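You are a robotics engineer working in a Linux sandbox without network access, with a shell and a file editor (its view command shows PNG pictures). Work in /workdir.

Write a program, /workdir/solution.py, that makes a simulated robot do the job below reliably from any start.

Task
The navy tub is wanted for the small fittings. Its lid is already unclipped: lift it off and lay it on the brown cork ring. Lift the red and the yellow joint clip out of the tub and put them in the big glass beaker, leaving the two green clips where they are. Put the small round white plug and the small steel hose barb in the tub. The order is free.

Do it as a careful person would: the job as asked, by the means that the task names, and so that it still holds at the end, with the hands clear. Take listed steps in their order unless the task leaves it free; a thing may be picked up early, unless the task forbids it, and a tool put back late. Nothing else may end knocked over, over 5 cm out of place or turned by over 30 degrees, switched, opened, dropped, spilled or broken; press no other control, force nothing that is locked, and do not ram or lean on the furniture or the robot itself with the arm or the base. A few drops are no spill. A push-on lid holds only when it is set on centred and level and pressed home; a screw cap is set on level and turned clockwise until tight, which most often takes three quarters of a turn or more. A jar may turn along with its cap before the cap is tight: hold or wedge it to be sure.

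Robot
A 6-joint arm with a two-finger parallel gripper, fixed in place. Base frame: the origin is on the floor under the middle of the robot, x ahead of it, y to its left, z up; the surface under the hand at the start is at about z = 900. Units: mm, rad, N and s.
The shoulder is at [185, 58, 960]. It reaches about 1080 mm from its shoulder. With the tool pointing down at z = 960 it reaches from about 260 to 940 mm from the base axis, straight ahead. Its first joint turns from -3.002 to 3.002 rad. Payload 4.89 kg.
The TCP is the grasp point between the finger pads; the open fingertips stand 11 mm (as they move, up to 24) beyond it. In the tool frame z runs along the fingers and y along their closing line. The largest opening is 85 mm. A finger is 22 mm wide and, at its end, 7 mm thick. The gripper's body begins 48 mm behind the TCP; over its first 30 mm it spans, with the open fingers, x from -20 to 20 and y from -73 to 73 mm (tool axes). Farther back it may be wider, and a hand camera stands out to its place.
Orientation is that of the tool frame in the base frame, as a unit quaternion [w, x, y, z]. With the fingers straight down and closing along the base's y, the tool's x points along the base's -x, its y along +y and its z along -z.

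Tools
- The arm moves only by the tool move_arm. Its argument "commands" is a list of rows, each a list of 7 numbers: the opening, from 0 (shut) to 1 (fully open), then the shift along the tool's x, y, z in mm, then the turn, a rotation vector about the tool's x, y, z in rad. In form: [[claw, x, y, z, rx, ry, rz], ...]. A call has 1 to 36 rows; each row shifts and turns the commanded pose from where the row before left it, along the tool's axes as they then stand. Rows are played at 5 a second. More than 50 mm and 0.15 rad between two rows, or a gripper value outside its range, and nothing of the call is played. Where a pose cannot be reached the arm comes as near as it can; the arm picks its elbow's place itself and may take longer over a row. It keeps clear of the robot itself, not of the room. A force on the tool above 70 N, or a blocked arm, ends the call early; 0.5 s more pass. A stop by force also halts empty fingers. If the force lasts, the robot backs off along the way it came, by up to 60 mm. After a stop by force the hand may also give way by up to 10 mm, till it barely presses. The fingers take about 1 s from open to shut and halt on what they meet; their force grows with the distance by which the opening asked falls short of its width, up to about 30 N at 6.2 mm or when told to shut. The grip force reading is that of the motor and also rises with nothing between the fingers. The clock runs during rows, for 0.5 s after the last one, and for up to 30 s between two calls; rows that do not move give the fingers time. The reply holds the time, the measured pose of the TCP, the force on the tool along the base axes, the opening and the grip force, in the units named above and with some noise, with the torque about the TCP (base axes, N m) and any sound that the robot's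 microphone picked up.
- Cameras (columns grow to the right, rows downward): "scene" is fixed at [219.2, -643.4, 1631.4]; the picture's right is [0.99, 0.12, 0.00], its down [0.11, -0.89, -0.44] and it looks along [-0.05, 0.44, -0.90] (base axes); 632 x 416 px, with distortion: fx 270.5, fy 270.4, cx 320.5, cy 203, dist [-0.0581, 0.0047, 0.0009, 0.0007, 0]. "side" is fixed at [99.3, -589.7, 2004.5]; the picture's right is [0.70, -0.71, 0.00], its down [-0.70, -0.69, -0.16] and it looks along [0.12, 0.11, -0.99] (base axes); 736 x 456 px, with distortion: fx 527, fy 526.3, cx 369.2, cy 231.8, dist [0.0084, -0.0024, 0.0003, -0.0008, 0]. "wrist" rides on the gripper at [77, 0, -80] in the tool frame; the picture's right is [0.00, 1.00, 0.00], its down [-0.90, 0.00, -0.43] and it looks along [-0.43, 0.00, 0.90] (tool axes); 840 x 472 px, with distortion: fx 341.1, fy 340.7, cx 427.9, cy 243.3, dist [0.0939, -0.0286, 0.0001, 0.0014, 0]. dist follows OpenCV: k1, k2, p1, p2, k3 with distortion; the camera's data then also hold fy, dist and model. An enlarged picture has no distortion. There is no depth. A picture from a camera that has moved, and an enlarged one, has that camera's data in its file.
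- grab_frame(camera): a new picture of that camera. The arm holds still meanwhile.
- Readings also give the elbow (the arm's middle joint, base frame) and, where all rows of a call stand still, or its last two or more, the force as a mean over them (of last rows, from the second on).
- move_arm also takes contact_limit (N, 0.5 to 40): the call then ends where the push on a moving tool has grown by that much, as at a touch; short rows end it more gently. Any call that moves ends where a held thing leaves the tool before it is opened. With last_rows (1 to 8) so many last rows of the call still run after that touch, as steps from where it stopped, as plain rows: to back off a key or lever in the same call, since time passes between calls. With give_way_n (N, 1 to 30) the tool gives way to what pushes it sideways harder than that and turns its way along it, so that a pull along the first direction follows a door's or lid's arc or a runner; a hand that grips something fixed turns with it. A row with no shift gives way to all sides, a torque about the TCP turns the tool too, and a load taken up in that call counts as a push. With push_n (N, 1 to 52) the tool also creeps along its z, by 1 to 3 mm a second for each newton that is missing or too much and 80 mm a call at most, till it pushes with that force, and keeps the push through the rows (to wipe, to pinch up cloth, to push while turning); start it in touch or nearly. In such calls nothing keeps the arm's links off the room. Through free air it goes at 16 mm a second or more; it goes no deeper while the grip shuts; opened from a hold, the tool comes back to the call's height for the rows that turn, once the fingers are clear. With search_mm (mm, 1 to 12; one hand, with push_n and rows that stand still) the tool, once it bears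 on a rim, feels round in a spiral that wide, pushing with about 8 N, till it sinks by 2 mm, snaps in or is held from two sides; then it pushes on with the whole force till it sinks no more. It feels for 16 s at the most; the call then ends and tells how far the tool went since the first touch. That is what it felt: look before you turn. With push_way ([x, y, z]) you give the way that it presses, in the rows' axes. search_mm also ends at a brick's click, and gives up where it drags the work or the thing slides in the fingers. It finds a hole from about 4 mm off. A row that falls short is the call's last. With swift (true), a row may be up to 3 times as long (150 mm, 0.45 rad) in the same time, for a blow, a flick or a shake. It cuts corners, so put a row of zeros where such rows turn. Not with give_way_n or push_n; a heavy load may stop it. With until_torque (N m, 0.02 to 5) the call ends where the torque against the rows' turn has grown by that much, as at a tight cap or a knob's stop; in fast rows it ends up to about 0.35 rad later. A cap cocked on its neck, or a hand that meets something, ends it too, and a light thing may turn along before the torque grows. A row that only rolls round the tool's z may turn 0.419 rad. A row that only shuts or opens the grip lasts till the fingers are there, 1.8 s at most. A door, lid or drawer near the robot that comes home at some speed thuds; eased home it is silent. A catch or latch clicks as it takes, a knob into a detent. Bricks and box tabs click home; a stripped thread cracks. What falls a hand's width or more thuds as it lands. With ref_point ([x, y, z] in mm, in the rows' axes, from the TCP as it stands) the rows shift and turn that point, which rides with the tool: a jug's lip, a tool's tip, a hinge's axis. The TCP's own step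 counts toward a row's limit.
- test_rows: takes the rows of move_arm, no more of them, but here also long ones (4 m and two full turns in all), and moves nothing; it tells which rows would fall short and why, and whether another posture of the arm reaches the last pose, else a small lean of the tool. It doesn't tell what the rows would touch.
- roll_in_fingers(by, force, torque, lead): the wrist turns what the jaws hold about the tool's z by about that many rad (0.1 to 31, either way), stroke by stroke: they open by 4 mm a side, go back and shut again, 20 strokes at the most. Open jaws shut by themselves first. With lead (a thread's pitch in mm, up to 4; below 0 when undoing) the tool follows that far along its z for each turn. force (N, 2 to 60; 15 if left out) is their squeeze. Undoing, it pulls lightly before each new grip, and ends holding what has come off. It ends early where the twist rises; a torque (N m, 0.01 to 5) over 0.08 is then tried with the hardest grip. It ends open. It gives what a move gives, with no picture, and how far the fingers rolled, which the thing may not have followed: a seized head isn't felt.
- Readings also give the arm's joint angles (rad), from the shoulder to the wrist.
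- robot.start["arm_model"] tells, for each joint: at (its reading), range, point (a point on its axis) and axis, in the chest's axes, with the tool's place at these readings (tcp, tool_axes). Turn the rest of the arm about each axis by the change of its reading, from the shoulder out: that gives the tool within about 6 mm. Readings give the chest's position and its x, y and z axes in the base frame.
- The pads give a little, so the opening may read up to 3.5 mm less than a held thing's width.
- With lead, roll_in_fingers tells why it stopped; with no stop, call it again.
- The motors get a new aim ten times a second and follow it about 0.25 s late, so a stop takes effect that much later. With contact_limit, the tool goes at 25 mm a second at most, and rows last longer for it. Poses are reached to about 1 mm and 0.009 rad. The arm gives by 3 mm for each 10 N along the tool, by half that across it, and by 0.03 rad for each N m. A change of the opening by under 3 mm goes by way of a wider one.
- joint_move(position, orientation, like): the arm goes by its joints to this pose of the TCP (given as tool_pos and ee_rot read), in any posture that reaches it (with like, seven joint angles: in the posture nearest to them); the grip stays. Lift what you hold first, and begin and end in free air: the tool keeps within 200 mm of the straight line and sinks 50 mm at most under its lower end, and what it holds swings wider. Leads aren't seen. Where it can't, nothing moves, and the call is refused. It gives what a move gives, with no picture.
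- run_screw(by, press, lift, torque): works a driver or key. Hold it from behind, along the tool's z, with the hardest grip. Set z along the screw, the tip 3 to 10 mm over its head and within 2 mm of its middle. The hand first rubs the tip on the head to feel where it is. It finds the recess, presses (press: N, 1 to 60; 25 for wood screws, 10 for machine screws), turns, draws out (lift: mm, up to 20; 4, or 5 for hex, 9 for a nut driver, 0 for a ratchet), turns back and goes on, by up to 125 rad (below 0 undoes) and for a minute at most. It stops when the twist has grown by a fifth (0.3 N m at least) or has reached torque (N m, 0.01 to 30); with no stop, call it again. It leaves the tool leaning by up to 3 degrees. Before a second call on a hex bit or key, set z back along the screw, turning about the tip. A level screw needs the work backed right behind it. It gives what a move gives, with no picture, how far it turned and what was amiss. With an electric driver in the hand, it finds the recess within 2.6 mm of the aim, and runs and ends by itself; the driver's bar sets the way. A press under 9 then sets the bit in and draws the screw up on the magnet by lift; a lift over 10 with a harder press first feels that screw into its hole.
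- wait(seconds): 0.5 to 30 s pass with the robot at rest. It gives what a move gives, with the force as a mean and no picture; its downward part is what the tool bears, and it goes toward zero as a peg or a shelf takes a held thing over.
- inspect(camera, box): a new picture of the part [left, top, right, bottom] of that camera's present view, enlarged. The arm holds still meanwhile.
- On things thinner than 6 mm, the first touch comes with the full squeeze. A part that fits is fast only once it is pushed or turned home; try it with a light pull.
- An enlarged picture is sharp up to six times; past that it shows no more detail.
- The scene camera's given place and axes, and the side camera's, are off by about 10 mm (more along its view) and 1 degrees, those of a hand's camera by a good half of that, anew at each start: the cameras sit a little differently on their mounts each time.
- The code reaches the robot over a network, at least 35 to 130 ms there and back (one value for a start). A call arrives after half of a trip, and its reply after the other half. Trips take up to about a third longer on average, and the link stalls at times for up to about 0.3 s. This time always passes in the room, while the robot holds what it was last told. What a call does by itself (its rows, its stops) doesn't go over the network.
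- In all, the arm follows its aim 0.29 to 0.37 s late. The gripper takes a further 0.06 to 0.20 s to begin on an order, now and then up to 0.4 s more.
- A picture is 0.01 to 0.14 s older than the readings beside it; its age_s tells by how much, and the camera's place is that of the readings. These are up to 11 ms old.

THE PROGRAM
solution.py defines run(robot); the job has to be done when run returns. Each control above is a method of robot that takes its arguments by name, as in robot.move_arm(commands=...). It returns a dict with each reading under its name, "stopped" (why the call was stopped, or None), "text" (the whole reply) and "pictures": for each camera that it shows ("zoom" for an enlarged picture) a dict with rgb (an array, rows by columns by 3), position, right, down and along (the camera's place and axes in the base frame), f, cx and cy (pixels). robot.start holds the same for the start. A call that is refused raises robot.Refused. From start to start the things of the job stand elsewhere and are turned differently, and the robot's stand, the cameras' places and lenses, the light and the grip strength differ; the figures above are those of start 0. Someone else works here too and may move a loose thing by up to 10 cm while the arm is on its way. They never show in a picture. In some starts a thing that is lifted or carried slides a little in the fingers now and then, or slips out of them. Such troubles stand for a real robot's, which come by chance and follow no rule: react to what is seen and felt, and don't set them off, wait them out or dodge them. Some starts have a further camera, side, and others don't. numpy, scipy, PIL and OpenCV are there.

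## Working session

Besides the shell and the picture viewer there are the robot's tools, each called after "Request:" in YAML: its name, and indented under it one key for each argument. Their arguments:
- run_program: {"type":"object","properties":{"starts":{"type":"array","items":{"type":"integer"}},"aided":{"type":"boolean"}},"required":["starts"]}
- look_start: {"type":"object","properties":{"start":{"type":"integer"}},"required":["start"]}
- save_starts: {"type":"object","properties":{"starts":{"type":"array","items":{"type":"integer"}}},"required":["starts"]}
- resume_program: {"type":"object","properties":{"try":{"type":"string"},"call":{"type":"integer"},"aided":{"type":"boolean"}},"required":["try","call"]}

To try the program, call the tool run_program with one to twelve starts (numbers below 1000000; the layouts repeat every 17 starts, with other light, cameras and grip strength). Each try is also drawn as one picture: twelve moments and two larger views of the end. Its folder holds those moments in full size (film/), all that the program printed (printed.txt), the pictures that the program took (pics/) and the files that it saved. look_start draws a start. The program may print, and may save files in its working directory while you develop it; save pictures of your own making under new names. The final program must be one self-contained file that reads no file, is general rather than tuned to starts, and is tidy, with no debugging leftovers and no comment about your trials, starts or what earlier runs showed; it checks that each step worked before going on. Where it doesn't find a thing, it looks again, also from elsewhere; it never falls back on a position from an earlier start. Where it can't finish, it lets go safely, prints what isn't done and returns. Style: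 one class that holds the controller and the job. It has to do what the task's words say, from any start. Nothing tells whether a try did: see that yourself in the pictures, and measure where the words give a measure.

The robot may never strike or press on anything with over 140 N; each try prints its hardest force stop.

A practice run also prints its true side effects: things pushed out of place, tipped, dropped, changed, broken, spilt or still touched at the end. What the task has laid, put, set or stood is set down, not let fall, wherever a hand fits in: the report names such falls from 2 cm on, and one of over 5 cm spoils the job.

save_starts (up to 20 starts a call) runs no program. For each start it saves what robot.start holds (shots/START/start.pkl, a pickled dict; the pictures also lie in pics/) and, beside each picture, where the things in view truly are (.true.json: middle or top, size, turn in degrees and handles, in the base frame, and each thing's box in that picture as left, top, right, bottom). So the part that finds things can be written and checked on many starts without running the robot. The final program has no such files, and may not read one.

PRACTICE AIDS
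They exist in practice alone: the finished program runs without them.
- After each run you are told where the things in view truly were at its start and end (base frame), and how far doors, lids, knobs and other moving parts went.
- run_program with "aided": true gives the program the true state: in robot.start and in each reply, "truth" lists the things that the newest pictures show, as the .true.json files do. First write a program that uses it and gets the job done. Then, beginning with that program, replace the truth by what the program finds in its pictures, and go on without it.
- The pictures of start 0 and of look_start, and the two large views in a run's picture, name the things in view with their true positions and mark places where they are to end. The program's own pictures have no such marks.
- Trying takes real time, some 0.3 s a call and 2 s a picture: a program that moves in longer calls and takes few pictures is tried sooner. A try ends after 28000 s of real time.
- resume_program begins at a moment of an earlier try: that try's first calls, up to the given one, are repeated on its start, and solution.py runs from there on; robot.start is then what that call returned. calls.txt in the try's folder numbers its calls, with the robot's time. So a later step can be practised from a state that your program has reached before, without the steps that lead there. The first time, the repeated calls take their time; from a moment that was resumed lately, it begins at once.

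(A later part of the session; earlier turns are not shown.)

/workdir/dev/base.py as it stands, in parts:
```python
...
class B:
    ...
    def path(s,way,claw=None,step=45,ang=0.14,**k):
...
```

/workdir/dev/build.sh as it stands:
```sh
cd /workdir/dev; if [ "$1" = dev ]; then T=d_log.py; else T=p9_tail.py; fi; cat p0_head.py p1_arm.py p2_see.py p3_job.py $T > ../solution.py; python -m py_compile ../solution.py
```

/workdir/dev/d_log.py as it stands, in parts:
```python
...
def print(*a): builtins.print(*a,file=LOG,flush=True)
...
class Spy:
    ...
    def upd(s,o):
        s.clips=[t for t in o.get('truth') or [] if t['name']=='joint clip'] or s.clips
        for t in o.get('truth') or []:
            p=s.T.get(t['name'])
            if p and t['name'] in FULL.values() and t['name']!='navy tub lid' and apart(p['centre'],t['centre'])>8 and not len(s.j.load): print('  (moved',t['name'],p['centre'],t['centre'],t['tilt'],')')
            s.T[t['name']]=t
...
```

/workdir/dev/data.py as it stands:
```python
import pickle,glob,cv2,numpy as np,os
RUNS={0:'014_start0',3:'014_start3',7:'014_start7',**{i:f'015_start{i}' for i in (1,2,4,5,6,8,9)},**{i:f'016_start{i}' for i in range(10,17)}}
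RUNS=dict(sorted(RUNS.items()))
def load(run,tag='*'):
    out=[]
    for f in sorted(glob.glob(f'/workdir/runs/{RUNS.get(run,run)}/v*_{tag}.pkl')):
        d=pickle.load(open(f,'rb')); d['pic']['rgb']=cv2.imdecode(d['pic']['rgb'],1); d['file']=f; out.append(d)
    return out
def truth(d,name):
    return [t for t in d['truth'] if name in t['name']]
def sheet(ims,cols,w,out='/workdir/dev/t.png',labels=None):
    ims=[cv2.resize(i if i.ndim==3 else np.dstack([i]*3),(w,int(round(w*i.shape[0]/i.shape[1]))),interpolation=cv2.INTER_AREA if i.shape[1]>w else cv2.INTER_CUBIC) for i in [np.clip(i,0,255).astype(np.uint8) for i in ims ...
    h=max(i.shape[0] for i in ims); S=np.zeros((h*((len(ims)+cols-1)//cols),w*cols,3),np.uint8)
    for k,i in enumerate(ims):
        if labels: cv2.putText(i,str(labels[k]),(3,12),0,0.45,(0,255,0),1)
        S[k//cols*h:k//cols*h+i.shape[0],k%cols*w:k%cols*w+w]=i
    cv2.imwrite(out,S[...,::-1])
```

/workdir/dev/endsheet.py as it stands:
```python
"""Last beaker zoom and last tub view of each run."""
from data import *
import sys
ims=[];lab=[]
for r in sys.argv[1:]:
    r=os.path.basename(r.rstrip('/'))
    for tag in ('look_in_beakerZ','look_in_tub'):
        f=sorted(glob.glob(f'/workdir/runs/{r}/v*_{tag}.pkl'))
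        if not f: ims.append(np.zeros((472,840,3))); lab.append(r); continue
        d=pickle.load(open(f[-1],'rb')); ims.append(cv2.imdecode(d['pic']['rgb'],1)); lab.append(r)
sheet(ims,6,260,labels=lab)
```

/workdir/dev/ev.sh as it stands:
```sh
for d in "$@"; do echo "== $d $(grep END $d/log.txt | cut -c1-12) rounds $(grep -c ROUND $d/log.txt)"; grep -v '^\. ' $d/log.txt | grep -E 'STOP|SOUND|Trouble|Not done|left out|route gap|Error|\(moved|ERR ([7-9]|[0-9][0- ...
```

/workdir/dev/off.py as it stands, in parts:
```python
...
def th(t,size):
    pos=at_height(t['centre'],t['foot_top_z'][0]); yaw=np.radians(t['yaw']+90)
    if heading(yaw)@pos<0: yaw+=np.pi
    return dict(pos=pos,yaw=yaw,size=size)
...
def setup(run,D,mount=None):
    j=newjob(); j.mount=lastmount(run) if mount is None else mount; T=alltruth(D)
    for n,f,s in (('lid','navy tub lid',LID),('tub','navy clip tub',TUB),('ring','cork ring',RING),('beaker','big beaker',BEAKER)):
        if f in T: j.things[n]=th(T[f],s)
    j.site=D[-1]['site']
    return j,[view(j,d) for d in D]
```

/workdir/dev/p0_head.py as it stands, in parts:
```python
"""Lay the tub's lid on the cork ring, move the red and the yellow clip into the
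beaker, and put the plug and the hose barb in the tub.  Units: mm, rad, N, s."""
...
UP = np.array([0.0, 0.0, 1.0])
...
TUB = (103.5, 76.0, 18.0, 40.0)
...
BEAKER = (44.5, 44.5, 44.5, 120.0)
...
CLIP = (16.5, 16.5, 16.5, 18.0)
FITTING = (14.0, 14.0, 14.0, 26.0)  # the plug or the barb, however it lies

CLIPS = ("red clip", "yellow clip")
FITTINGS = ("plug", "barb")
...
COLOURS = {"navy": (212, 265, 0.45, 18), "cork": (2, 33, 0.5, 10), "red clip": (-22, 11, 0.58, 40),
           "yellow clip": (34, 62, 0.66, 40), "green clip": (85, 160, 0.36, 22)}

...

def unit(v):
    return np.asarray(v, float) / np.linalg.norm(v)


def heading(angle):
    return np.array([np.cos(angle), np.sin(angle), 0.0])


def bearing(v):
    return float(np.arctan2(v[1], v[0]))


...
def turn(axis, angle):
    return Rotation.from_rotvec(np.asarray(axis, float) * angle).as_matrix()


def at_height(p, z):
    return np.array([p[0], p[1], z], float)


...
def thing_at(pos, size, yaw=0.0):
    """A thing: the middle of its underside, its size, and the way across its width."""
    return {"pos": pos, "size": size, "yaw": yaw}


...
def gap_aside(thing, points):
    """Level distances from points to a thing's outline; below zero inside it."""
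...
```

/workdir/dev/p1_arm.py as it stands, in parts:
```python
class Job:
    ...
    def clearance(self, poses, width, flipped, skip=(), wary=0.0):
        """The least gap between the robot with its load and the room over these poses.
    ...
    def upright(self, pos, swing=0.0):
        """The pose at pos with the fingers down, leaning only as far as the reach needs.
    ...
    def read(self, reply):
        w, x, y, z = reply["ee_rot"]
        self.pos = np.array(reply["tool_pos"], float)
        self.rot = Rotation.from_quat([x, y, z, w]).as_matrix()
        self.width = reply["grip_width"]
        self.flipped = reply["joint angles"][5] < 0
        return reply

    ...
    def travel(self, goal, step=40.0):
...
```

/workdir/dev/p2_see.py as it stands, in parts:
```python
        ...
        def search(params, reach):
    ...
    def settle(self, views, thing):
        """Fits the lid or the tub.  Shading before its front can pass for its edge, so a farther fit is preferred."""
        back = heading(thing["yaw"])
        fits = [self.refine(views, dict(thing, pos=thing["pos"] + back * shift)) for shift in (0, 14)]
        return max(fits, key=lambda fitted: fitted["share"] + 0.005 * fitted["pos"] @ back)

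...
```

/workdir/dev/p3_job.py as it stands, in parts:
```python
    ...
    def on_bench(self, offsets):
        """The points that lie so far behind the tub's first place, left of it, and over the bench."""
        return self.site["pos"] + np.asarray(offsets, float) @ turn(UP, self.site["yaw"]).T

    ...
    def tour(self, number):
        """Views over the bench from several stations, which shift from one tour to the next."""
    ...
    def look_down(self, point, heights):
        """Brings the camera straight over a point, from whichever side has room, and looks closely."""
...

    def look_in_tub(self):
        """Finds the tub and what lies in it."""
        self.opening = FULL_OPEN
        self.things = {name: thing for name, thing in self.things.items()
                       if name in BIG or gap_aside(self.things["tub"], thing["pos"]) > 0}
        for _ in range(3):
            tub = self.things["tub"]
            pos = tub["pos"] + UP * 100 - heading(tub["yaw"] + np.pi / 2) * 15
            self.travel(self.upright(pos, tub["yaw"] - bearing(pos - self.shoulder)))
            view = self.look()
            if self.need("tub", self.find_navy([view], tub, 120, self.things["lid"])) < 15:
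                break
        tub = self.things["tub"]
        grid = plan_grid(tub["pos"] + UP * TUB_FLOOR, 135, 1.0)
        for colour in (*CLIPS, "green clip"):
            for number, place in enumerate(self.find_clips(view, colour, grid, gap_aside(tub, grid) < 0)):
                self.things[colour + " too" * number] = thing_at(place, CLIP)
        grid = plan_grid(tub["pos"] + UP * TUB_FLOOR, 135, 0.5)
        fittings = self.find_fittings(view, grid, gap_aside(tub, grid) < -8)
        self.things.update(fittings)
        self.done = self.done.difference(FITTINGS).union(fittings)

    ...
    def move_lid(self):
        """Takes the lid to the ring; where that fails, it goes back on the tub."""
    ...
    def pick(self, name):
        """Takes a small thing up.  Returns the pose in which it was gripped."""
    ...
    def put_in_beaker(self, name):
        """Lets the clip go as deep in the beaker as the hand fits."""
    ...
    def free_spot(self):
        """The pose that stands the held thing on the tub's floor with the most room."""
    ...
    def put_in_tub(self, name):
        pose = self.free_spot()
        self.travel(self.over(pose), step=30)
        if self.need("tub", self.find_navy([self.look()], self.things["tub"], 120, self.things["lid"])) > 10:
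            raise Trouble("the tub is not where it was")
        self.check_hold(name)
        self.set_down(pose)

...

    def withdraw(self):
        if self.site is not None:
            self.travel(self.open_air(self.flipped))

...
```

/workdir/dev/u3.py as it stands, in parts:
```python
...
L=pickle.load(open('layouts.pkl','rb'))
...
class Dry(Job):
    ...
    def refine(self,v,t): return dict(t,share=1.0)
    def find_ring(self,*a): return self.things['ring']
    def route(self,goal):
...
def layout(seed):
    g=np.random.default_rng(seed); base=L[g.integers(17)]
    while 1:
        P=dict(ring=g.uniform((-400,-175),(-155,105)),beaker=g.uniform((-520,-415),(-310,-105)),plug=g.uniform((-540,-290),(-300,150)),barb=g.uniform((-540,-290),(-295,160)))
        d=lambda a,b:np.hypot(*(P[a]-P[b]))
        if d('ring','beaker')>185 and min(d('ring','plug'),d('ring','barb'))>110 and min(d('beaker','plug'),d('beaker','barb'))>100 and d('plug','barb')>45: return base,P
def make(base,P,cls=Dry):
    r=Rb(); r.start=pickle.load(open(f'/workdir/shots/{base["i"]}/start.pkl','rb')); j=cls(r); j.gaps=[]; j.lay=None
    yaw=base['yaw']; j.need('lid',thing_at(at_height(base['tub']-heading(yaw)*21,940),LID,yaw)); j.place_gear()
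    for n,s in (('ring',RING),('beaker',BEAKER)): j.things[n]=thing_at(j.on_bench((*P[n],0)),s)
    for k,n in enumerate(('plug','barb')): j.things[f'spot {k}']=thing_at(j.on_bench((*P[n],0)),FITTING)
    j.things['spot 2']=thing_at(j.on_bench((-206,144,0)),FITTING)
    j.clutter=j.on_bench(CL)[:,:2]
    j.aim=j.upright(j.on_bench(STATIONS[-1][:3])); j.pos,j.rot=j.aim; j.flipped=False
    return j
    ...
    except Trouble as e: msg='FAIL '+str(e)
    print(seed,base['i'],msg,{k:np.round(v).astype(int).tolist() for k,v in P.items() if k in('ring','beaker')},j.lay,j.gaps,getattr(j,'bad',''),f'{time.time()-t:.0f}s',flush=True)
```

```bash
cd /workdir/dev && python - <<'EOF'
s=open('p0_head.py').read()
s=s.replace('''def unit(v):
    return np.asarray(v, float) / np.linalg.norm(v)


''','')
open('p0_head.py','w').write(s)
s=open('u3.py').read()
s=s.replace("    def find_ring(self,*a)","    def settle(self,v,t): return dict(t,share=1.0)\n    def find_ring(self,*a)")
open('u3.py','w').write(s)
from off import *
for r in sorted(glob.glob('/workdir/runs/021_*'))[:6]:
    d=load(os.path.basename(r),'look_in_tub')[0]; tub=th(truth(d,'clip tub')[0],TUB)
    print(sorted(np.round((np.array(t['centre'])-tub['pos'])@turn(UP,tub['yaw']))[:2].tolist() for t in truth(d,'joint clip')))
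EOF
cat > u12.py <<'EOF'
"""Kinematic dry run of the whole job on random layouts."""
from u3 import *
class Dry2(Dry):
    def find_navy(self,v,t,*a): return t
    def find_beaker(self,*a): return self.things['beaker']
    def find_clips(self,v,c,grid,allowed): return [grid[grid.shape[0]//2,grid.shape[1]//2]]
    def play(self,poses,**k):
        super().play(poses)
        if self.opening==0 and not self.flipped: self.width=30
    def plan_grasp(self,n):
        r=super().plan_grasp(n); self.gg.append(round(self.clearance([r[0]],r[1],False,(n,)))); return r
for seed in range(int(sys.argv[1]),int(sys.argv[2])):
    if seed<17: base=L[seed]; P={k:np.array(base[k]) for k in('ring','beaker','plug','barb')}
    else: base,P=layout(seed)
    g=np.random.default_rng(seed+999)
    j=make(base,P,Dry2); j.gg=[]; t=time.time(); msg='ok'; stage='lid'
    try:
        j.move_lid(); stage='tour'; j.tour(1)
        C={'red clip':(19,-18),'yellow clip':(-20,21),'green clip':(-19,-62),'green clip too':(19,61)}
        for n,p in C.items(): j.things[n]=thing_at(j.on_bench((*p,4)),CLIP)
        if seed>=17 and seed%2:
            while 1:
                q=j.things['beaker']['pos']+heading(g.uniform(0,7))*g.uniform(40,100); r=(q-j.site['pos'])@turn(UP,j.site['yaw'])
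                if r[0]>-505 and all(gap_aside(th_,q)>55 for n,th_ in j.things.items() if n!='beaker'): break
            j.things['beaker']=thing_at(q,BEAKER); P['beaker']=r[:2]
        for n in CLIPS:
            stage=n; tub=j.things['tub']; pos = tub["pos"] + UP * 100 - heading(tub["yaw"] + np.pi / 2) * 15; j.opening=85
            j.travel(j.upright(pos, tub["yaw"] - bearing(pos - j.shoulder)))
            j.pick(n); j.put_in_beaker(n); stage='look beaker'; j.look_down(j.things['beaker']['pos'],(190,))
        for k,n in enumerate(FITTINGS):
            stage=n; j.look_down(j.things[f'spot {k}']['pos'],(150,110,80)); j.things[n]=j.things.pop(f'spot {k}'); j.pick(n); pose=j.free_spot(); j.put_in_tub(n); j.things[n]=thing_at(at_height(pose[0],904),FITTING)
        stage='withdraw'; j.withdraw()
    except Trouble as e: msg=f'FAIL {stage}: {e}'
    print(seed,base['i'],msg,{k:np.round(v).astype(int).tolist() for k,v in P.items()},'route',min(j.gaps),'grasp',j.gg,'bad',getattr(j,'bad',0),f'{time.time()-t:.0f}s',flush=True)
EOF
(timeout 560 python u12.py 0 100 > a.txt & timeout 560 python u12.py 100 200 > b.txt; wait); cat a.txt b.txt | grep -c ' ok '; cat a.txt b.txt | grep -v ' ok .*bad 0' | cut -c1-220
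```

```text
[[-24.0, -60.0], [-18.0, 23.0], [18.0, -20.0], [25.0, 59.0]]
[[-25.0, -60.0], [-18.0, 23.0], [17.0, -19.0], [25.0, 59.0]]
[[-25.0, -60.0], [-18.0, 23.0], [17.0, -20.0], [25.0, 59.0]]
[[-25.0, -60.0], [-18.0, 23.0], [17.0, -19.0], [25.0, 59.0]]
[[-24.0, -60.0], [-18.0, 23.0], [18.0, -20.0], [25.0, 59.0]]
[[-24.0, -60.0], [-18.0, 23.0], [18.0, -20.0], [25.0, 59.0]]
200
```

```bash
cd /workdir/dev && python - <<'EOF'
import re,ast
for l in open('a.txt').readlines()+open('b.txt').readlines():
    m=re.search(r'route (-?\d+) grasp (\[.*?\]) bad \d+ (\d+)s',l); r=int(m[1]); g=ast.literal_eval(m[2])
    if r<8 or min(g)<3 or int(m[3])>12: print(l.strip()[:230])
EOF
bash build.sh dev
```

```text
23 0 ok {'ring': [-243, -139], 'beaker': [-426, -149], 'plug': [-335, -201], 'barb': [-487, 32]} route 11 grasp [8, 10, -1, 81] bad 0 6s
50 13 ok {'ring': [-196, -22], 'beaker': [-316, -342], 'plug': [-385, -261], 'barb': [-404, -109]} route 7 grasp [7, 8, 6, 95] bad 0 2s
158 7 ok {'ring': [-209, -8], 'beaker': [-395, -185], 'plug': [-303, -137], 'barb': [-298, -225]} route 5 grasp [8, 10, 5, 7] bad 0 4s
192 14 ok {'ring': [-252, -172], 'beaker': [-500, -116], 'plug': [-384, -172], 'barb': [-384, -233]} route 19 grasp [7, 11, 17, 10] bad 0 17s
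195 4 ok {'ring': [-243, -71], 'beaker': [-499, -69], 'plug': [-371, 57], 'barb': [-407, -24]} route 7 grasp [8, 10, 32, 7] bad 0 7s
```

Request:
run_program:
  starts: [37,42,43,44,45,50,51,52,53,54,55,56]
  aided: true

```text
start 37: the program ran to its end; ended at 218 s after 116 calls; force stops 0; side effects: none; picture: runs/024_start37/film.png
truly, at the start (base frame, mm): navy tub lid middle [561.0, -653.0, 943.0], turned -135.0 degrees; cork ring middle [333.0, -641.0, 915.0], turned 18.0 degrees; big beaker middle [128.0, -538.0, 960.0], turned -33.0 degrees; white blanking plug middle [221.0, -292.0, 910.0], turned -75.0 degrees; navy clip tub middle [578.0, -667.0, 920.0], turned -132.0 degrees; steel hose barb middle [396.0, -386.0, 913.0], turned -44.0 degrees; hose flange clamp wing nut middle [220.0, -833.0, 1460.0], turned to -0.0 degrees (shut 0.0, open 180.0)
truly, at the end (base frame, mm): navy tub lid middle [334.0, -643.0, 933.0], turned -149.0 degrees; cork ring middle [333.0, -641.0, 915.0], turned 18.0 degrees; joint clip middle [124.0, -516.0, 913.0], turned 115.0 degrees; big beaker middle [128.0, -538.0, 960.0], turned -33.0 degrees; joint clip middle [141.0, -552.0, 916.0], turned 163.0 degrees; white blanking plug middle [597.0, -709.0, 914.0], turned -62.0 degrees; navy clip tub middle [578.0, -667.0, 920.0], turned -132.0 degrees; steel hose barb middle [579.0, -667.0, 917.0], turned -53.0 degrees; marker pen middle [544.0, -361.0, 909.0], turned -110.0 degrees; yellow vent valve middle [677.0, -390.0, 1259.0], turned to 0.0 degrees (shut 0.0, open 90.0)
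truly, parts that move: hose flange clamp wing nut turns from 0 (shut) to 180 (open) degrees: -0 at the start, -0 to -0 on the way, -0 at the end; yellow vent valve turns from 0 (shut) to 90 (open) degrees: 0 at the start, 0 to 0 on the way, 0 at the end; red vacuum valve turns from 0 (shut) to 90 (open) degrees: 0 at the start, 0 to 0 on the way, 0 at the end; stirrer dial turns from 0 (shut) to 270 (open) degrees: 0 at the start, 0 to 0 on the way, 0 at the end; mantle heat switch turns from 0 (shut) to 24 (open) degrees: -0 at the start, -0 to -0 on the way, -0 at the end; black joint clamp turns from 0 (shut) to 100 (open) degrees: 0 at the start, 0 to 0 on the way, 0 at the end; joint clamp lock screw turns from 0 (shut) to 180 (open) degrees: 0 at the start, 0 to 0 on the way, 0 at the end
5 done

start 42: the program ran to its end; ended at 265 s after 137 calls; force stops 0; side effects: none; picture: runs/024_start42/film.png
truly, at the start (base frame, mm): navy tub lid middle [809.0, -15.0, 943.0], turned -90.0 degrees; cork ring middle [615.0, -186.0, 915.0], turned -6.0 degrees; big beaker middle [394.0, -299.0, 960.0], turned 51.0 degrees; white blanking plug middle [512.0, -93.0, 910.0], turned -20.0 degrees; navy clip tub middle [830.0, -13.0, 920.0], turned -87.0 degrees; steel hose barb middle [336.0, -60.0, 913.0], turned -121.0 degrees; yellow vent valve middle [705.0, 253.0, 1259.0], turned to 0.0 degrees (shut 0.0, open 90.0)
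truly, at the end (base frame, mm): navy tub lid middle [617.0, -189.0, 933.0], turned -110.0 degrees; cork ring middle [615.0, -186.0, 915.0], turned -6.0 degrees; joint clip middle [388.0, -316.0, 913.0], turned 25.0 degrees; big beaker middle [394.0, -299.0, 960.0], turned 51.0 degrees; white blanking plug middle [812.0, -5.0, 914.0], turned -9.0 degrees; navy clip tub middle [830.0, -13.0, 920.0], turned -87.0 degrees; steel hose barb middle [859.0, -24.0, 917.0], turned -167.0 degrees; marker pen middle [590.0, 180.0, 909.0], turned -65.0 degrees; yellow vent valve middle [705.0, 253.0, 1259.0], turned to 0.0 degrees (shut 0.0, open 90.0); joint clip middle [808.0, -74.0, 913.0], turned 120.0 degrees
truly, parts that move: yellow vent valve turns from 0 (shut) to 90 (open) degrees: 0 at the start, 0 to 0 on the way, 0 at the end; red vacuum valve turns from 0 (shut) to 90 (open) degrees: 0 at the start, 0 to 0 on the way, 0 at the end; black joint clamp turns from 0 (shut) to 100 (open) degrees: 0 at the start, 0 to 0 on the way, 0 at the end; joint clamp lock screw turns from 0 (shut) to 180 (open) degrees: 0 at the start, 0 to 0 on the way, 0 at the end; stirrer dial turns from 0 (shut) to 270 (open) degrees: 0 at the start, 0 to 0 on the way, 0 at the end; small flange clamp wing nut turns from 0 (shut) to 180 (open) degrees: -0 at the start, -0 to -0 on the way, -0 at the end; hose flange clamp wing nut turns from 0 (shut) to 180 (open) degrees: -0 at the start, -0 to -0 on the way, -0 at the end; big flange clamp turns from 0 (shut) to 60 (open) degrees: -0 at the start, -0 to -0 on the way, -0 at the end
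5 done

start 43: the program ran to its end; ended at 260 s after 136 calls; force stops 0; side effects: none; picture: runs/024_start43/film.png
truly, at the start (base frame, mm): navy tub lid middle [632.0, -653.0, 943.0], turned -135.0 degrees; cork ring middle [416.0, -335.0, 915.0], turned 177.0 degrees; big beaker middle [140.0, -729.0, 960.0], turned 124.0 degrees; white blanking plug middle [155.0, -455.0, 910.0], turned 117.0 degrees; navy clip tub middle [649.0, -667.0, 920.0], turned -132.0 degrees; steel hose barb middle [209.0, -346.0, 913.0], turned -30.0 degrees
truly, at the end (base frame, mm): navy tub lid middle [416.0, -337.0, 933.0], turned -146.0 degrees; cork ring middle [416.0, -335.0, 915.0], turned 177.0 degrees; joint clip middle [132.0, -746.0, 913.0], turned -17.0 degrees; big beaker middle [140.0, -729.0, 960.0], turned 124.0 degrees; joint clip middle [147.0, -709.0, 916.0], turned -139.0 degrees; white blanking plug middle [636.0, -743.0, 914.0], turned 174.0 degrees; navy clip tub middle [649.0, -664.0, 920.0], turned -132.0 degrees; steel hose barb middle [654.0, -629.0, 917.0], turned -10.0 degrees; marker pen middle [615.0, -361.0, 909.0], turned -110.0 degrees
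truly, parts that move: yellow vent valve turns from 0 (shut) to 90 (open) degrees: 0 at the start, 0 to 0 on the way, 0 at the end; red vacuum valve turns from 0 (shut) to 90 (open) degrees: 0 at the start, 0 to 0 on the way, 0 at the end; black joint clamp turns from 0 (shut) to 100 (open) degrees: 0 at the start, 0 to 0 on the way, 0 at the end; joint clamp lock screw turns from 0 (shut) to 180 (open) degrees: 0 at the start, 0 to 0 on the way, 0 at the end; stirrer dial turns from 0 (shut) to 270 (open) degrees: 0 at the start, 0 to 0 on the way, 0 at the end; hose flange clamp wing nut turns from 0 (shut) to 180 (open) degrees: -0 at the start, -0 to -0 on the way, -0 at the end; small flange clamp wing nut turns from 0 (shut) to 180 (open) degrees: -0 at the start, -0 to -0 on the way, -0 at the end; big flange clamp turns from 0 (shut) to 60 (open) degrees: -0 at the start, -0 to -0 on the way, -0 at the end
5 done

start 44: the program ran to its end; ended at 218 s after 115 calls; force stops 0; side effects: none; picture: runs/024_start44/film.png
truly, at the start (base frame, mm): navy tub lid middle [859.0, 35.0, 943.0], turned -90.0 degrees; cork ring middle [668.0, -33.0, 915.0], turned -115.0 degrees; big beaker middle [378.0, -226.0, 960.0], turned 125.0 degrees; white blanking plug middle [359.0, -19.0, 910.0], turned -19.0 degrees; navy clip tub middle [880.0, 37.0, 920.0], turned -87.0 degrees; steel hose barb middle [447.0, 19.0, 913.0], turned -162.0 degrees; hose flange clamp wing nut middle [745.0, -334.0, 1460.0], turned to -0.0 degrees (shut 0.0, open 180.0)
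truly, at the end (base frame, mm): navy tub lid middle [673.0, -32.0, 933.0], turned -89.0 degrees; cork ring middle [668.0, -33.0, 915.0], turned -115.0 degrees; joint clip middle [366.0, -239.0, 916.0], turned 128.0 degrees; big beaker middle [378.0, -226.0, 960.0], turned 125.0 degrees; white blanking plug middle [836.0, 76.0, 914.0], turned -7.0 degrees; navy clip tub middle [880.0, 37.0, 920.0], turned -87.0 degrees; steel hose barb middle [881.0, 36.0, 917.0], turned -177.0 degrees; marker pen middle [640.0, 230.0, 909.0], turned -65.0 degrees; yellow vent valve middle [755.0, 303.0, 1259.0], turned to 0.0 degrees (shut 0.0, open 90.0)
truly, parts that move: hose flange clamp wing nut turns from 0 (shut) to 180 (open) degrees: -0 at the start, -0 to -0 on the way, -0 at the end; yellow vent valve turns from 0 (shut) to 90 (open) degrees: 0 at the start, 0 to 0 on the way, 0 at the end; red vacuum valve turns from 0 (shut) to 90 (open) degrees: 0 at the start, 0 to 0 on the way, 0 at the end; black joint clamp turns from 0 (shut) to 100 (open) degrees: 0 at the start, 0 to 0 on the way, 0 at the end; stirrer dial turns from 0 (shut) to 270 (open) degrees: 0 at the start, 0 to 0 on the way, 0 at the end; big flange clamp turns from 0 (shut) to 60 (open) degrees: -0 at the start, -0 to -0 on the way, -0 at the end; mantle heat switch turns from 0 (shut) to 24 (open) degrees: -0 at the start, -0 to -0 on the way, -0 at the end
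5 done

start 45: the program ran to its end; ended at 257 s after 136 calls; force stops 0; side effects: none; picture: runs/024_start45/film.png
truly, at the start (base frame, mm): navy tub lid middle [859.0, -65.0, 943.0], turned -90.0 degrees; cork ring middle [691.0, -214.0, 915.0], turned 115.0 degrees; big beaker middle [541.0, -398.0, 960.0], turned -17.0 degrees; white blanking plug middle [483.0, -270.0, 910.0], turned 117.0 degrees; navy clip tub middle [880.0, -63.0, 920.0], turned -87.0 degrees; steel hose barb middle [339.0, 36.0, 913.0], turned 164.0 degrees; yellow vent valve middle [755.0, 203.0, 1259.0], turned to 0.0 degrees (shut 0.0, open 90.0)
truly, at the end (base frame, mm): navy tub lid middle [692.0, -214.0, 933.0], turned -91.0 degrees; cork ring middle [691.0, -214.0, 915.0], turned 115.0 degrees; joint clip middle [524.0, -398.0, 913.0], turned -104.0 degrees; big beaker middle [541.0, -398.0, 960.0], turned -17.0 degrees; joint clip middle [556.0, -417.0, 916.0], turned -136.0 degrees; white blanking plug middle [920.0, -86.0, 914.0], turned -177.0 degrees; navy clip tub middle [876.0, -57.0, 920.0], turned -87.0 degrees; steel hose barb middle [858.0, -59.0, 917.0], turned 153.0 degrees; marker pen middle [640.0, 130.0, 909.0], turned -65.0 degrees; yellow vent valve middle [755.0, 203.0, 1259.0], turned to 0.0 degrees (shut 0.0, open 90.0)
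truly, parts that move: yellow vent valve turns from 0 (shut) to 90 (open) degrees: 0 at the start, 0 to 0 on the way, 0 at the end; red vacuum valve turns from 0 (shut) to 90 (open) degrees: 0 at the start, 0 to 0 on the way, 0 at the end; black joint clamp turns from 0 (shut) to 100 (open) degrees: 0 at the start, 0 to 0 on the way, 0 at the end; joint clamp lock screw turns from 0 (shut) to 180 (open) degrees: 0 at the start, 0 to 0 on the way, 0 at the end; stirrer dial turns from 0 (shut) to 270 (open) degrees: 0 at the start, 0 to 0 on the way, 0 at the end; hose flange clamp wing nut turns from 0 (shut) to 180 (open) degrees: -0 at the start, -0 to -0 on the way, -0 at the end; mantle heat switch turns from 0 (shut) to 24 (open) degrees: -0 at the start, -0 to -0 on the way, -0 at the end
5 done

start 50: the program ran to its end; ended at 216 s after 116 calls; force stops 0; side effects: none; picture: runs/024_start50/film.png
truly, at the start (base frame, mm): navy tub lid middle [561.0, -582.0, 943.0], turned -135.0 degrees; cork ring middle [390.0, -449.0, 915.0], turned 61.0 degrees; big beaker middle [55.0, -659.0, 960.0], turned -27.0 degrees; white blanking plug middle [371.0, -322.0, 910.0], turned 158.0 degrees; navy clip tub middle [578.0, -596.0, 920.0], turned -132.0 degrees; steel hose barb middle [335.0, -191.0, 913.0], turned -92.0 degrees; joint clamp lock screw middle [183.0, -838.0, 1134.0], turned to 0.0 degrees (shut 0.0, open 180.0); black joint clamp middle [205.0, -828.0, 1133.0], turned to 0.0 degrees (shut 0.0, open 100.0); hose flange clamp wing nut middle [220.0, -763.0, 1460.0], turned to -0.0 degrees (shut 0.0, open 180.0)
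truly, at the end (base frame, mm): navy tub lid middle [390.0, -455.0, 933.0], turned -174.0 degrees; cork ring middle [390.0, -449.0, 915.0], turned 61.0 degrees; joint clip middle [53.0, -640.0, 913.0], turned 147.0 degrees; big beaker middle [55.0, -659.0, 960.0], turned -26.0 degrees; joint clip middle [70.0, -666.0, 913.0], turned -177.0 degrees; white blanking plug middle [574.0, -539.0, 914.0], turned 158.0 degrees; navy clip tub middle [578.0, -596.0, 920.0], turned -132.0 degrees; steel hose barb middle [579.0, -597.0, 917.0], turned -108.0 degrees; marker pen middle [544.0, -290.0, 909.0], turned -110.0 degrees; yellow vent valve middle [677.0, -320.0, 1259.0], turned to 0.0 degrees (shut 0.0, open 90.0)
truly, parts that move: joint clamp lock screw turns from 0 (shut) to 180 (open) degrees: 0 at the start, 0 to 0 on the way, 0 at the end; black joint clamp turns from 0 (shut) to 100 (open) degrees: 0 at the start, 0 to 0 on the way, 0 at the end; hose flange clamp wing nut turns from 0 (shut) to 180 (open) degrees: -0 at the start, -0 to -0 on the way, -0 at the end; yellow vent valve turns from 0 (shut) to 90 (open) degrees: 0 at the start, 0 to 0 on the way, 0 at the end; red vacuum valve turns from 0 (shut) to 90 (open) degrees: 0 at the start, 0 to 0 on the way, 0 at the end; stirrer dial turns from 0 (shut) to 270 (open) degrees: 0 at the start, 0 to 0 on the way, 0 at the end; small flange clamp wing nut turns from 0 (shut) to 180 (open) degrees: -0 at the start, -0 to -0 on the way, -0 at the end; mantle heat switch turns from 0 (shut) to 24 (open) degrees: -0 at the start, -0 to -0 on the way, -0 at the end
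5 done

start 51: the program ran to its end; ended at 217 s after 115 calls; force stops 0; side effects: none; picture: runs/024_start51/film.png
truly, at the start (base frame, mm): navy tub lid middle [597.0, -618.0, 943.0], turned -135.0 degrees; cork ring middle [506.0, -481.0, 915.0], turned -70.0 degrees; big beaker middle [19.0, -651.0, 960.0], turned 29.0 degrees; white blanking plug middle [91.0, -479.0, 910.0], turned -92.0 degrees; navy clip tub middle [613.0, -631.0, 920.0], turned -132.0 degrees; steel hose barb middle [252.0, -423.0, 913.0], turned -101.0 degrees; yellow vent valve middle [713.0, -355.0, 1259.0], turned to 0.0 degrees (shut 0.0, open 90.0)
truly, at the end (base frame, mm): navy tub lid middle [507.0, -482.0, 933.0], turned -135.0 degrees; cork ring middle [506.0, -481.0, 915.0], turned -70.0 degrees; joint clip middle [5.0, -633.0, 918.0], turned -44.0 degrees; big beaker middle [19.0, -651.0, 960.0], turned 29.0 degrees; joint clip middle [37.0, -650.0, 916.0], turned -160.0 degrees; white blanking plug middle [591.0, -599.0, 914.0], turned -55.0 degrees; navy clip tub middle [613.0, -631.0, 920.0], turned -132.0 degrees; steel hose barb middle [615.0, -633.0, 917.0], turned -86.0 degrees; marker pen middle [580.0, -325.0, 909.0], turned -110.0 degrees; yellow vent valve middle [713.0, -355.0, 1259.0], turned to 0.0 degrees (shut 0.0, open 90.0)
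truly, parts that move: yellow vent valve turns from 0 (shut) to 90 (open) degrees: 0 at the start, 0 to 0 on the way, 0 at the end; red vacuum valve turns from 0 (shut) to 90 (open) degrees: 0 at the start, 0 to 0 on the way, 0 at the end; black joint clamp turns from 0 (shut) to 100 (open) degrees: 0 at the start, 0 to 0 on the way, 0 at the end; joint clamp lock screw turns from 0 (shut) to 180 (open) degrees: 0 at the start, 0 to 0 on the way, 0 at the end; stirrer dial turns from 0 (shut) to 270 (open) degrees: 0 at the start, 0 to 0 on the way, 0 at the end; hose flange clamp wing nut turns from 0 (shut) to 180 (open) degrees: -0 at the start, -0 to -0 on the way, -0 at the end; small flange clamp wing nut turns from 0 (shut) to 180 (open) degrees: -0 at the start, -0 to -0 on the way, -0 at the end; big flange clamp turns from 0 (shut) to 60 (open) degrees: -0 at the start, -0 to -0 on the way, -0 at the end
5 done

start 52: the program ran to its end; ended at 255 s after 137 calls; force stops 0; side effects: none; picture: runs/024_start52/film.png
truly, at the start (base frame, mm): navy tub lid middle [561.0, -582.0, 943.0], turned -135.0 degrees; cork ring middle [463.0, -418.0, 915.0], turned 54.0 degrees; big beaker middle [133.0, -523.0, 960.0], turned -43.0 degrees; white blanking plug middle [371.0, -243.0, 910.0], turned 172.0 degrees; navy clip tub middle [578.0, -596.0, 920.0], turned -132.0 degrees; steel hose barb middle [270.0, -409.0, 913.0], turned 71.0 degrees; black joint clamp middle [205.0, -828.0, 1133.0], turned to 0.0 degrees (shut 0.0, open 100.0); receiving flask middle [229.0, -856.0, 1059.0], turned -135.0 degrees
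truly, at the end (base frame, mm): navy tub lid middle [465.0, -421.0, 933.0], turned -135.0 degrees; cork ring middle [463.0, -418.0, 915.0], turned 54.0 degrees; joint clip middle [120.0, -507.0, 916.0], turned -160.0 degrees; big beaker middle [133.0, -523.0, 960.0], turned -43.0 degrees; joint clip middle [129.0, -533.0, 916.0], turned 148.0 degrees; white blanking plug middle [567.0, -574.0, 914.0], turned 161.0 degrees; navy clip tub middle [578.0, -596.0, 920.0], turned -132.0 degrees; steel hose barb middle [586.0, -618.0, 917.0], turned 42.0 degrees; marker pen middle [545.0, -290.0, 909.0], turned -110.0 degrees; yellow vent valve middle [677.0, -320.0, 1259.0], turned to 0.0 degrees (shut 0.0, open 90.0)
truly, parts that move: black joint clamp turns from 0 (shut) to 100 (open) degrees: 0 at the start, 0 to 0 on the way, 0 at the end; yellow vent valve turns from 0 (shut) to 90 (open) degrees: 0 at the start, 0 to 0 on the way, 0 at the end; stirrer dial turns from 0 (shut) to 270 (open) degrees: 0 at the start, 0 to 0 on the way, 0 at the end; mantle heat switch turns from 0 (shut) to 24 (open) degrees: -0 at the start, -0 to -0 on the way, -0 at the end
5 done

start 53: the program ran to its end; ended at 225 s after 118 calls; force stops 0; side effects: none; picture: runs/024_start53/film.png
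truly, at the start (base frame, mm): navy tub lid middle [809.0, -15.0, 943.0], turned -90.0 degrees; cork ring middle [564.0, -49.0, 915.0], turned 28.0 degrees; big beaker middle [369.0, -202.0, 960.0], turned -33.0 degrees; white blanking plug middle [360.0, -17.0, 910.0], turned 51.0 degrees; navy clip tub middle [830.0, -13.0, 920.0], turned -87.0 degrees; steel hose barb middle [328.0, -104.0, 913.0], turned -112.0 degrees; yellow vent valve middle [705.0, 253.0, 1259.0], turned to 0.0 degrees (shut 0.0, open 90.0); marker pen middle [590.0, 180.0, 909.0], turned -65.0 degrees
truly, at the end (base frame, mm): navy tub lid middle [568.0, -51.0, 933.0], turned -100.0 degrees; cork ring middle [564.0, -49.0, 915.0], turned 28.0 degrees; joint clip middle [354.0, -209.0, 916.0], turned -160.0 degrees; big beaker middle [369.0, -202.0, 960.0], turned -33.0 degrees; white blanking plug middle [788.0, 26.0, 914.0], turned 56.0 degrees; navy clip tub middle [830.0, -13.0, 920.0], turned -87.0 degrees; steel hose barb middle [829.0, -15.0, 917.0], turned -92.0 degrees; marker pen middle [590.0, 180.0, 909.0], turned -65.0 degrees; yellow vent valve middle [705.0, 253.0, 1259.0], turned to 0.0 degrees (shut 0.0, open 90.0); joint clip middle [808.0, -74.0, 913.0], turned 120.0 degrees
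truly, parts that move: yellow vent valve turns from 0 (shut) to 90 (open) degrees: 0 at the start, 0 to 0 on the way, 0 at the end; black joint clamp turns from 0 (shut) to 100 (open) degrees: 0 at the start, 0 to 0 on the way, 0 at the end; joint clamp lock screw turns from 0 (shut) to 180 (open) degrees: 0 at the start, 0 to 0 on the way, 0 at the end; stirrer dial turns from 0 (shut) to 270 (open) degrees: 0 at the start, 0 to 0 on the way, 0 at the end; hose flange clamp wing nut turns from 0 (shut) to 180 (open) degrees: -0 at the start, -0 to -0 on the way, -0 at the end; big flange clamp turns from 0 (shut) to 60 (open) degrees: -0 at the start, -0 to -0 on the way, -0 at the end
5 done

start 54: the program ran to its end; ended at 221 s after 115 calls; force stops 0; side effects: none; picture: runs/024_start54/film.png
truly, at the start (base frame, mm): navy tub lid middle [561.0, -653.0, 943.0], turned -135.0 degrees; cork ring middle [333.0, -641.0, 915.0], turned 18.0 degrees; big beaker middle [128.0, -538.0, 960.0], turned -33.0 degrees; white blanking plug middle [221.0, -292.0, 910.0], turned -75.0 degrees; navy clip tub middle [578.0, -667.0, 920.0], turned -132.0 degrees; steel hose barb middle [396.0, -386.0, 913.0], turned -44.0 degrees; yellow vent valve middle [677.0, -390.0, 1259.0], turned to 0.0 degrees (shut 0.0, open 90.0); red vacuum valve middle [747.0, -393.0, 1268.0], turned to 0.0 degrees (shut 0.0, open 90.0); lab towel middle [649.0, -84.0, 903.0], its own corners [[451.0, -121.0, 901.0], [455.0, -123.0, 903.0], [459.0, -118.0, 904.0], [463.0, -114.0, 906.0]], 27% lying open; marker pen middle [545.0, -361.0, 909.0], turned -110.0 degrees
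truly, at the end (base frame, mm): navy tub lid middle [337.0, -646.0, 933.0], turned -150.0 degrees; cork ring middle [333.0, -641.0, 915.0], turned 18.0 degrees; joint clip middle [121.0, -560.0, 919.0], turned 0.0 degrees; big beaker middle [128.0, -538.0, 960.0], turned -33.0 degrees; joint clip middle [127.0, -530.0, 916.0], turned -82.0 degrees; white blanking plug middle [594.0, -708.0, 914.0], turned -65.0 degrees; navy clip tub middle [578.0, -667.0, 920.0], turned -132.0 degrees; steel hose barb middle [577.0, -666.0, 917.0], turned -53.0 degrees; marker pen middle [545.0, -361.0, 909.0], turned -110.0 degrees; yellow vent valve middle [677.0, -390.0, 1259.0], turned to 0.0 degrees (shut 0.0, open 90.0)
truly, parts that move: yellow vent valve turns from 0 (shut) to 90 (open) degrees: 0 at the start, 0 to 0 on the way, 0 at the end; red vacuum valve turns from 0 (shut) to 90 (open) degrees: 0 at the start, 0 to 0 on the way, 0 at the end; black joint clamp turns from 0 (shut) to 100 (open) degrees: 0 at the start, 0 to 0 on the way, 0 at the end; joint clamp lock screw turns from 0 (shut) to 180 (open) degrees: 0 at the start, 0 to 0 on the way, 0 at the end; stirrer dial turns from 0 (shut) to 270 (open) degrees: 0 at the start, 0 to 0 on the way, 0 at the end; hose flange clamp wing nut turns from 0 (shut) to 180 (open) degrees: -0 at the start, -0 to -0 on the way, -0 at the end; big flange clamp turns from 0 (shut) to 60 (open) degrees: -0 at the start, -0 to -0 on the way, -0 at the end; mantle heat switch turns from 0 (shut) to 24 (open) degrees: -0 at the start, -0 to -0 on the way, -0 at the end
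5 done

start 55: the program ran to its end; ended at 279 s after 147 calls; force stops 0; side effects: none; picture: runs/024_start55/film.png
truly, at the start (base frame, mm): navy tub lid middle [597.0, -618.0, 943.0], turned -135.0 degrees; cork ring middle [423.0, -499.0, 915.0], turned 38.0 degrees; big beaker middle [135.0, -487.0, 960.0], turned -108.0 degrees; white blanking plug middle [277.0, -334.0, 910.0], turned -178.0 degrees; navy clip tub middle [613.0, -631.0, 920.0], turned -132.0 degrees; steel hose barb middle [293.0, -219.0, 913.0], turned -3.0 degrees; yellow vent valve middle [713.0, -355.0, 1259.0], turned to 0.0 degrees (shut 0.0, open 90.0); marker pen middle [580.0, -325.0, 909.0], turned -110.0 degrees; red vacuum valve middle [782.0, -358.0, 1268.0], turned to 0.0 degrees (shut 0.0, open 90.0)
truly, at the end (base frame, mm): navy tub lid middle [422.0, -503.0, 933.0], turned -111.0 degrees; cork ring middle [423.0, -499.0, 915.0], turned 38.0 degrees; joint clip middle [123.0, -479.0, 916.0], turned 142.0 degrees; big beaker middle [135.0, -487.0, 960.0], turned -108.0 degrees; joint clip middle [154.0, -482.0, 916.0], turned -77.0 degrees; white blanking plug middle [589.0, -596.0, 914.0], turned -168.0 degrees; navy clip tub middle [613.0, -632.0, 920.0], turned -132.0 degrees; steel hose barb middle [615.0, -632.0, 917.0], turned -2.0 degrees; marker pen middle [580.0, -325.0, 909.0], turned -110.0 degrees; yellow vent valve middle [713.0, -355.0, 1259.0], turned to 0.0 degrees (shut 0.0, open 90.0)
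truly, parts that move: yellow vent valve turns from 0 (shut) to 90 (open) degrees: 0 at the start, 0 to 0 on the way, 0 at the end; red vacuum valve turns from 0 (shut) to 90 (open) degrees: 0 at the start, 0 to 0 on the way, 0 at the end; black joint clamp turns from 0 (shut) to 100 (open) degrees: 0 at the start, 0 to 0 on the way, 0 at the end; joint clamp lock screw turns from 0 (shut) to 180 (open) degrees: 0 at the start, 0 to 0 on the way, 0 at the end; stirrer dial turns from 0 (shut) to 270 (open) degrees: 0 at the start, 0 to 0 on the way, 0 at the end; hose flange clamp wing nut turns from 0 (shut) to 180 (open) degrees: -0 at the start, -0 to -0 on the way, -0 at the end; small flange clamp wing nut turns from 0 (shut) to 180 (open) degrees: -0 at the start, -0 to -0 on the way, -0 at the end; big flange clamp turns from 0 (shut) to 60 (open) degrees: -0 at the start, -0 to -0 on the way, -0 at the end
5 done

start 56: the program ran to its end; ended at 246 s after 132 calls; force stops 0; side effects: none; picture: runs/024_start56/film.png
truly, at the start (base frame, mm): navy tub lid middle [597.0, -618.0, 943.0], turned -135.0 degrees; cork ring middle [346.0, -472.0, 915.0], turned -156.0 degrees; big beaker middle [136.0, -647.0, 960.0], turned -129.0 degrees; white blanking plug middle [272.0, -208.0, 910.0], turned 62.0 degrees; navy clip tub middle [613.0, -631.0, 920.0], turned -132.0 degrees; steel hose barb middle [422.0, -248.0, 913.0], turned 20.0 degrees; hose flange clamp wing nut middle [255.0, -798.0, 1460.0], turned to -0.0 degrees (shut 0.0, open 180.0); black joint clamp middle [240.0, -863.0, 1133.0], turned to 0.0 degrees (shut 0.0, open 100.0)
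truly, at the end (base frame, mm): navy tub lid middle [350.0, -480.0, 933.0], turned -146.0 degrees; cork ring middle [346.0, -472.0, 915.0], turned -156.0 degrees; joint clip middle [129.0, -627.0, 918.0], turned 40.0 degrees; big beaker middle [136.0, -647.0, 960.0], turned -129.0 degrees; joint clip middle [149.0, -631.0, 917.0], turned -157.0 degrees; white blanking plug middle [600.0, -603.0, 914.0], turned 51.0 degrees; navy clip tub middle [613.0, -631.0, 920.0], turned -132.0 degrees; steel hose barb middle [633.0, -664.0, 917.0], turned 10.0 degrees; marker pen middle [580.0, -325.0, 909.0], turned -110.0 degrees; yellow vent valve middle [713.0, -355.0, 1259.0], turned to 0.0 degrees (shut 0.0, open 90.0)
truly, parts that move: hose flange clamp wing nut turns from 0 (shut) to 180 (open) degrees: -0 at the start, -0 to -0 on the way, -0 at the end; black joint clamp turns from 0 (shut) to 100 (open) degrees: 0 at the start, 0 to 0 on the way, 0 at the end; joint clamp lock screw turns from 0 (shut) to 180 (open) degrees: 0 at the start, 0 to 0 on the way, 0 at the end; yellow vent valve turns from 0 (shut) to 90 (open) degrees: 0 at the start, 0 to 0 on the way, 0 at the end; red vacuum valve turns from 0 (shut) to 90 (open) degrees: 0 at the start, 0 to 0 on the way, 0 at the end; stirrer dial turns from 0 (shut) to 270 (open) degrees: 0 at the start, 0 to 0 on the way, 0 at the end; small flange clamp wing nut turns from 0 (shut) to 180 (open) degrees: -0 at the start, -0 to -0 on the way, -0 at the end; big flange clamp turns from 0 (shut) to 60 (open) degrees: -0 at the start, -0 to -0 on the way, -0 at the end
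5 done
```

```bash
cd /workdir && bash dev/ev.sh runs/024_*; grep -h 'see tub' runs/024_start45/log.txt; python dev/endsheet.py runs/024_*
```

```text
== runs/024_start37 END t 217.7  rounds 2
  see lid check_lid [ 331. -636.  930.] 1.0 ERR 7.5 [-7.   2.7]
== runs/024_start42 END t 264.7  rounds 3
  STOP t 171.1 ['put_in_tub', 'travel'] the held thing left the tool [740. -22. 996.]
== runs/024_start43 END t 260.2  rounds 3
Trouble: the yellow clip is not in the fingers.
== runs/024_start44 END t 218.1  rounds 2
== runs/024_start45 END t 257.5  rounds 3
  see lid check_lid [ 684. -214.  930.] 0.98 ERR 7.5 [-7.5 -0.4]
Trouble: the red clip is not in the fingers.
== runs/024_start50 END t 215.9  rounds 2
== runs/024_start51 END t 216.6  rounds 2
== runs/024_start52 END t 255.4  rounds 3
  (moved steel hose barb [270.0, -409.0, 913.0] [334.0, -393.0, 913.0] 0 )
Trouble: the barb is not in the fingers.
== runs/024_start53 END t 225.0  rounds 2
  route gap 9.6 to [ 587.  301. 1050.]
== runs/024_start54 END t 220.8  rounds 2
  see lid check_lid [ 331. -641.  930.] 0.99 ERR 7.6 [-7.6 -0.4]
== runs/024_start55 END t 278.5  rounds 4
  see lid take_stock [ 588. -611.  940.] 0.97 ERR 11.8 [-11.7  -1.7]
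Trouble: the lid is not where it was.
  see lid take_stock [ 587. -610.  940.] 0.98 ERR 12.5 [-12.4  -1.2]
Trouble: the lid is not where it was.
== runs/024_start56 END t 246.4  rounds 3
  (moved steel hose barb [422.0, -248.0, 913.0] [449.0, -154.0, 913.0] 0 )
Trouble: the barb is not in the fingers.
  STOP t 184.6 ['carry', 'holding'] the held thing left the tool [ 593. -597.  998.]
Trouble: the plug is not in the fingers.
  see tub look_in_tub [879. -63. 900.] 1.0 ERR 0.5 [-0.5  0.2]
  see tub look_in_tub [880. -63. 900.] 1.0 ERR 0.5 [-0.4  0.3]
  see tub look_in_tub [880. -63. 900.] 1.0 ERR 0.5 [-0.5  0.1]
  see tub put_in_tub [879. -63. 900.] 1.0 ERR 0.7 [-0.6  0.2]
  see tub look_in_tub [878. -63. 900.] 0.97 ERR 1.7 [-1.7  0.3]
  see tub put_in_tub [878. -63. 900.] 0.98 ERR 2.3 [-2.2  0.2]
  see tub look_in_tub [875. -57. 900.] 1.0 ERR 0.8 [-0.8 -0.2]
  see tub look_in_tub [876. -57. 900.] 1.0 ERR 0.3 [-0.2 -0.1]
  see tub look_in_tub [875. -57. 900.] 1.0 ERR 0.7 [-0.7 -0.1]
```

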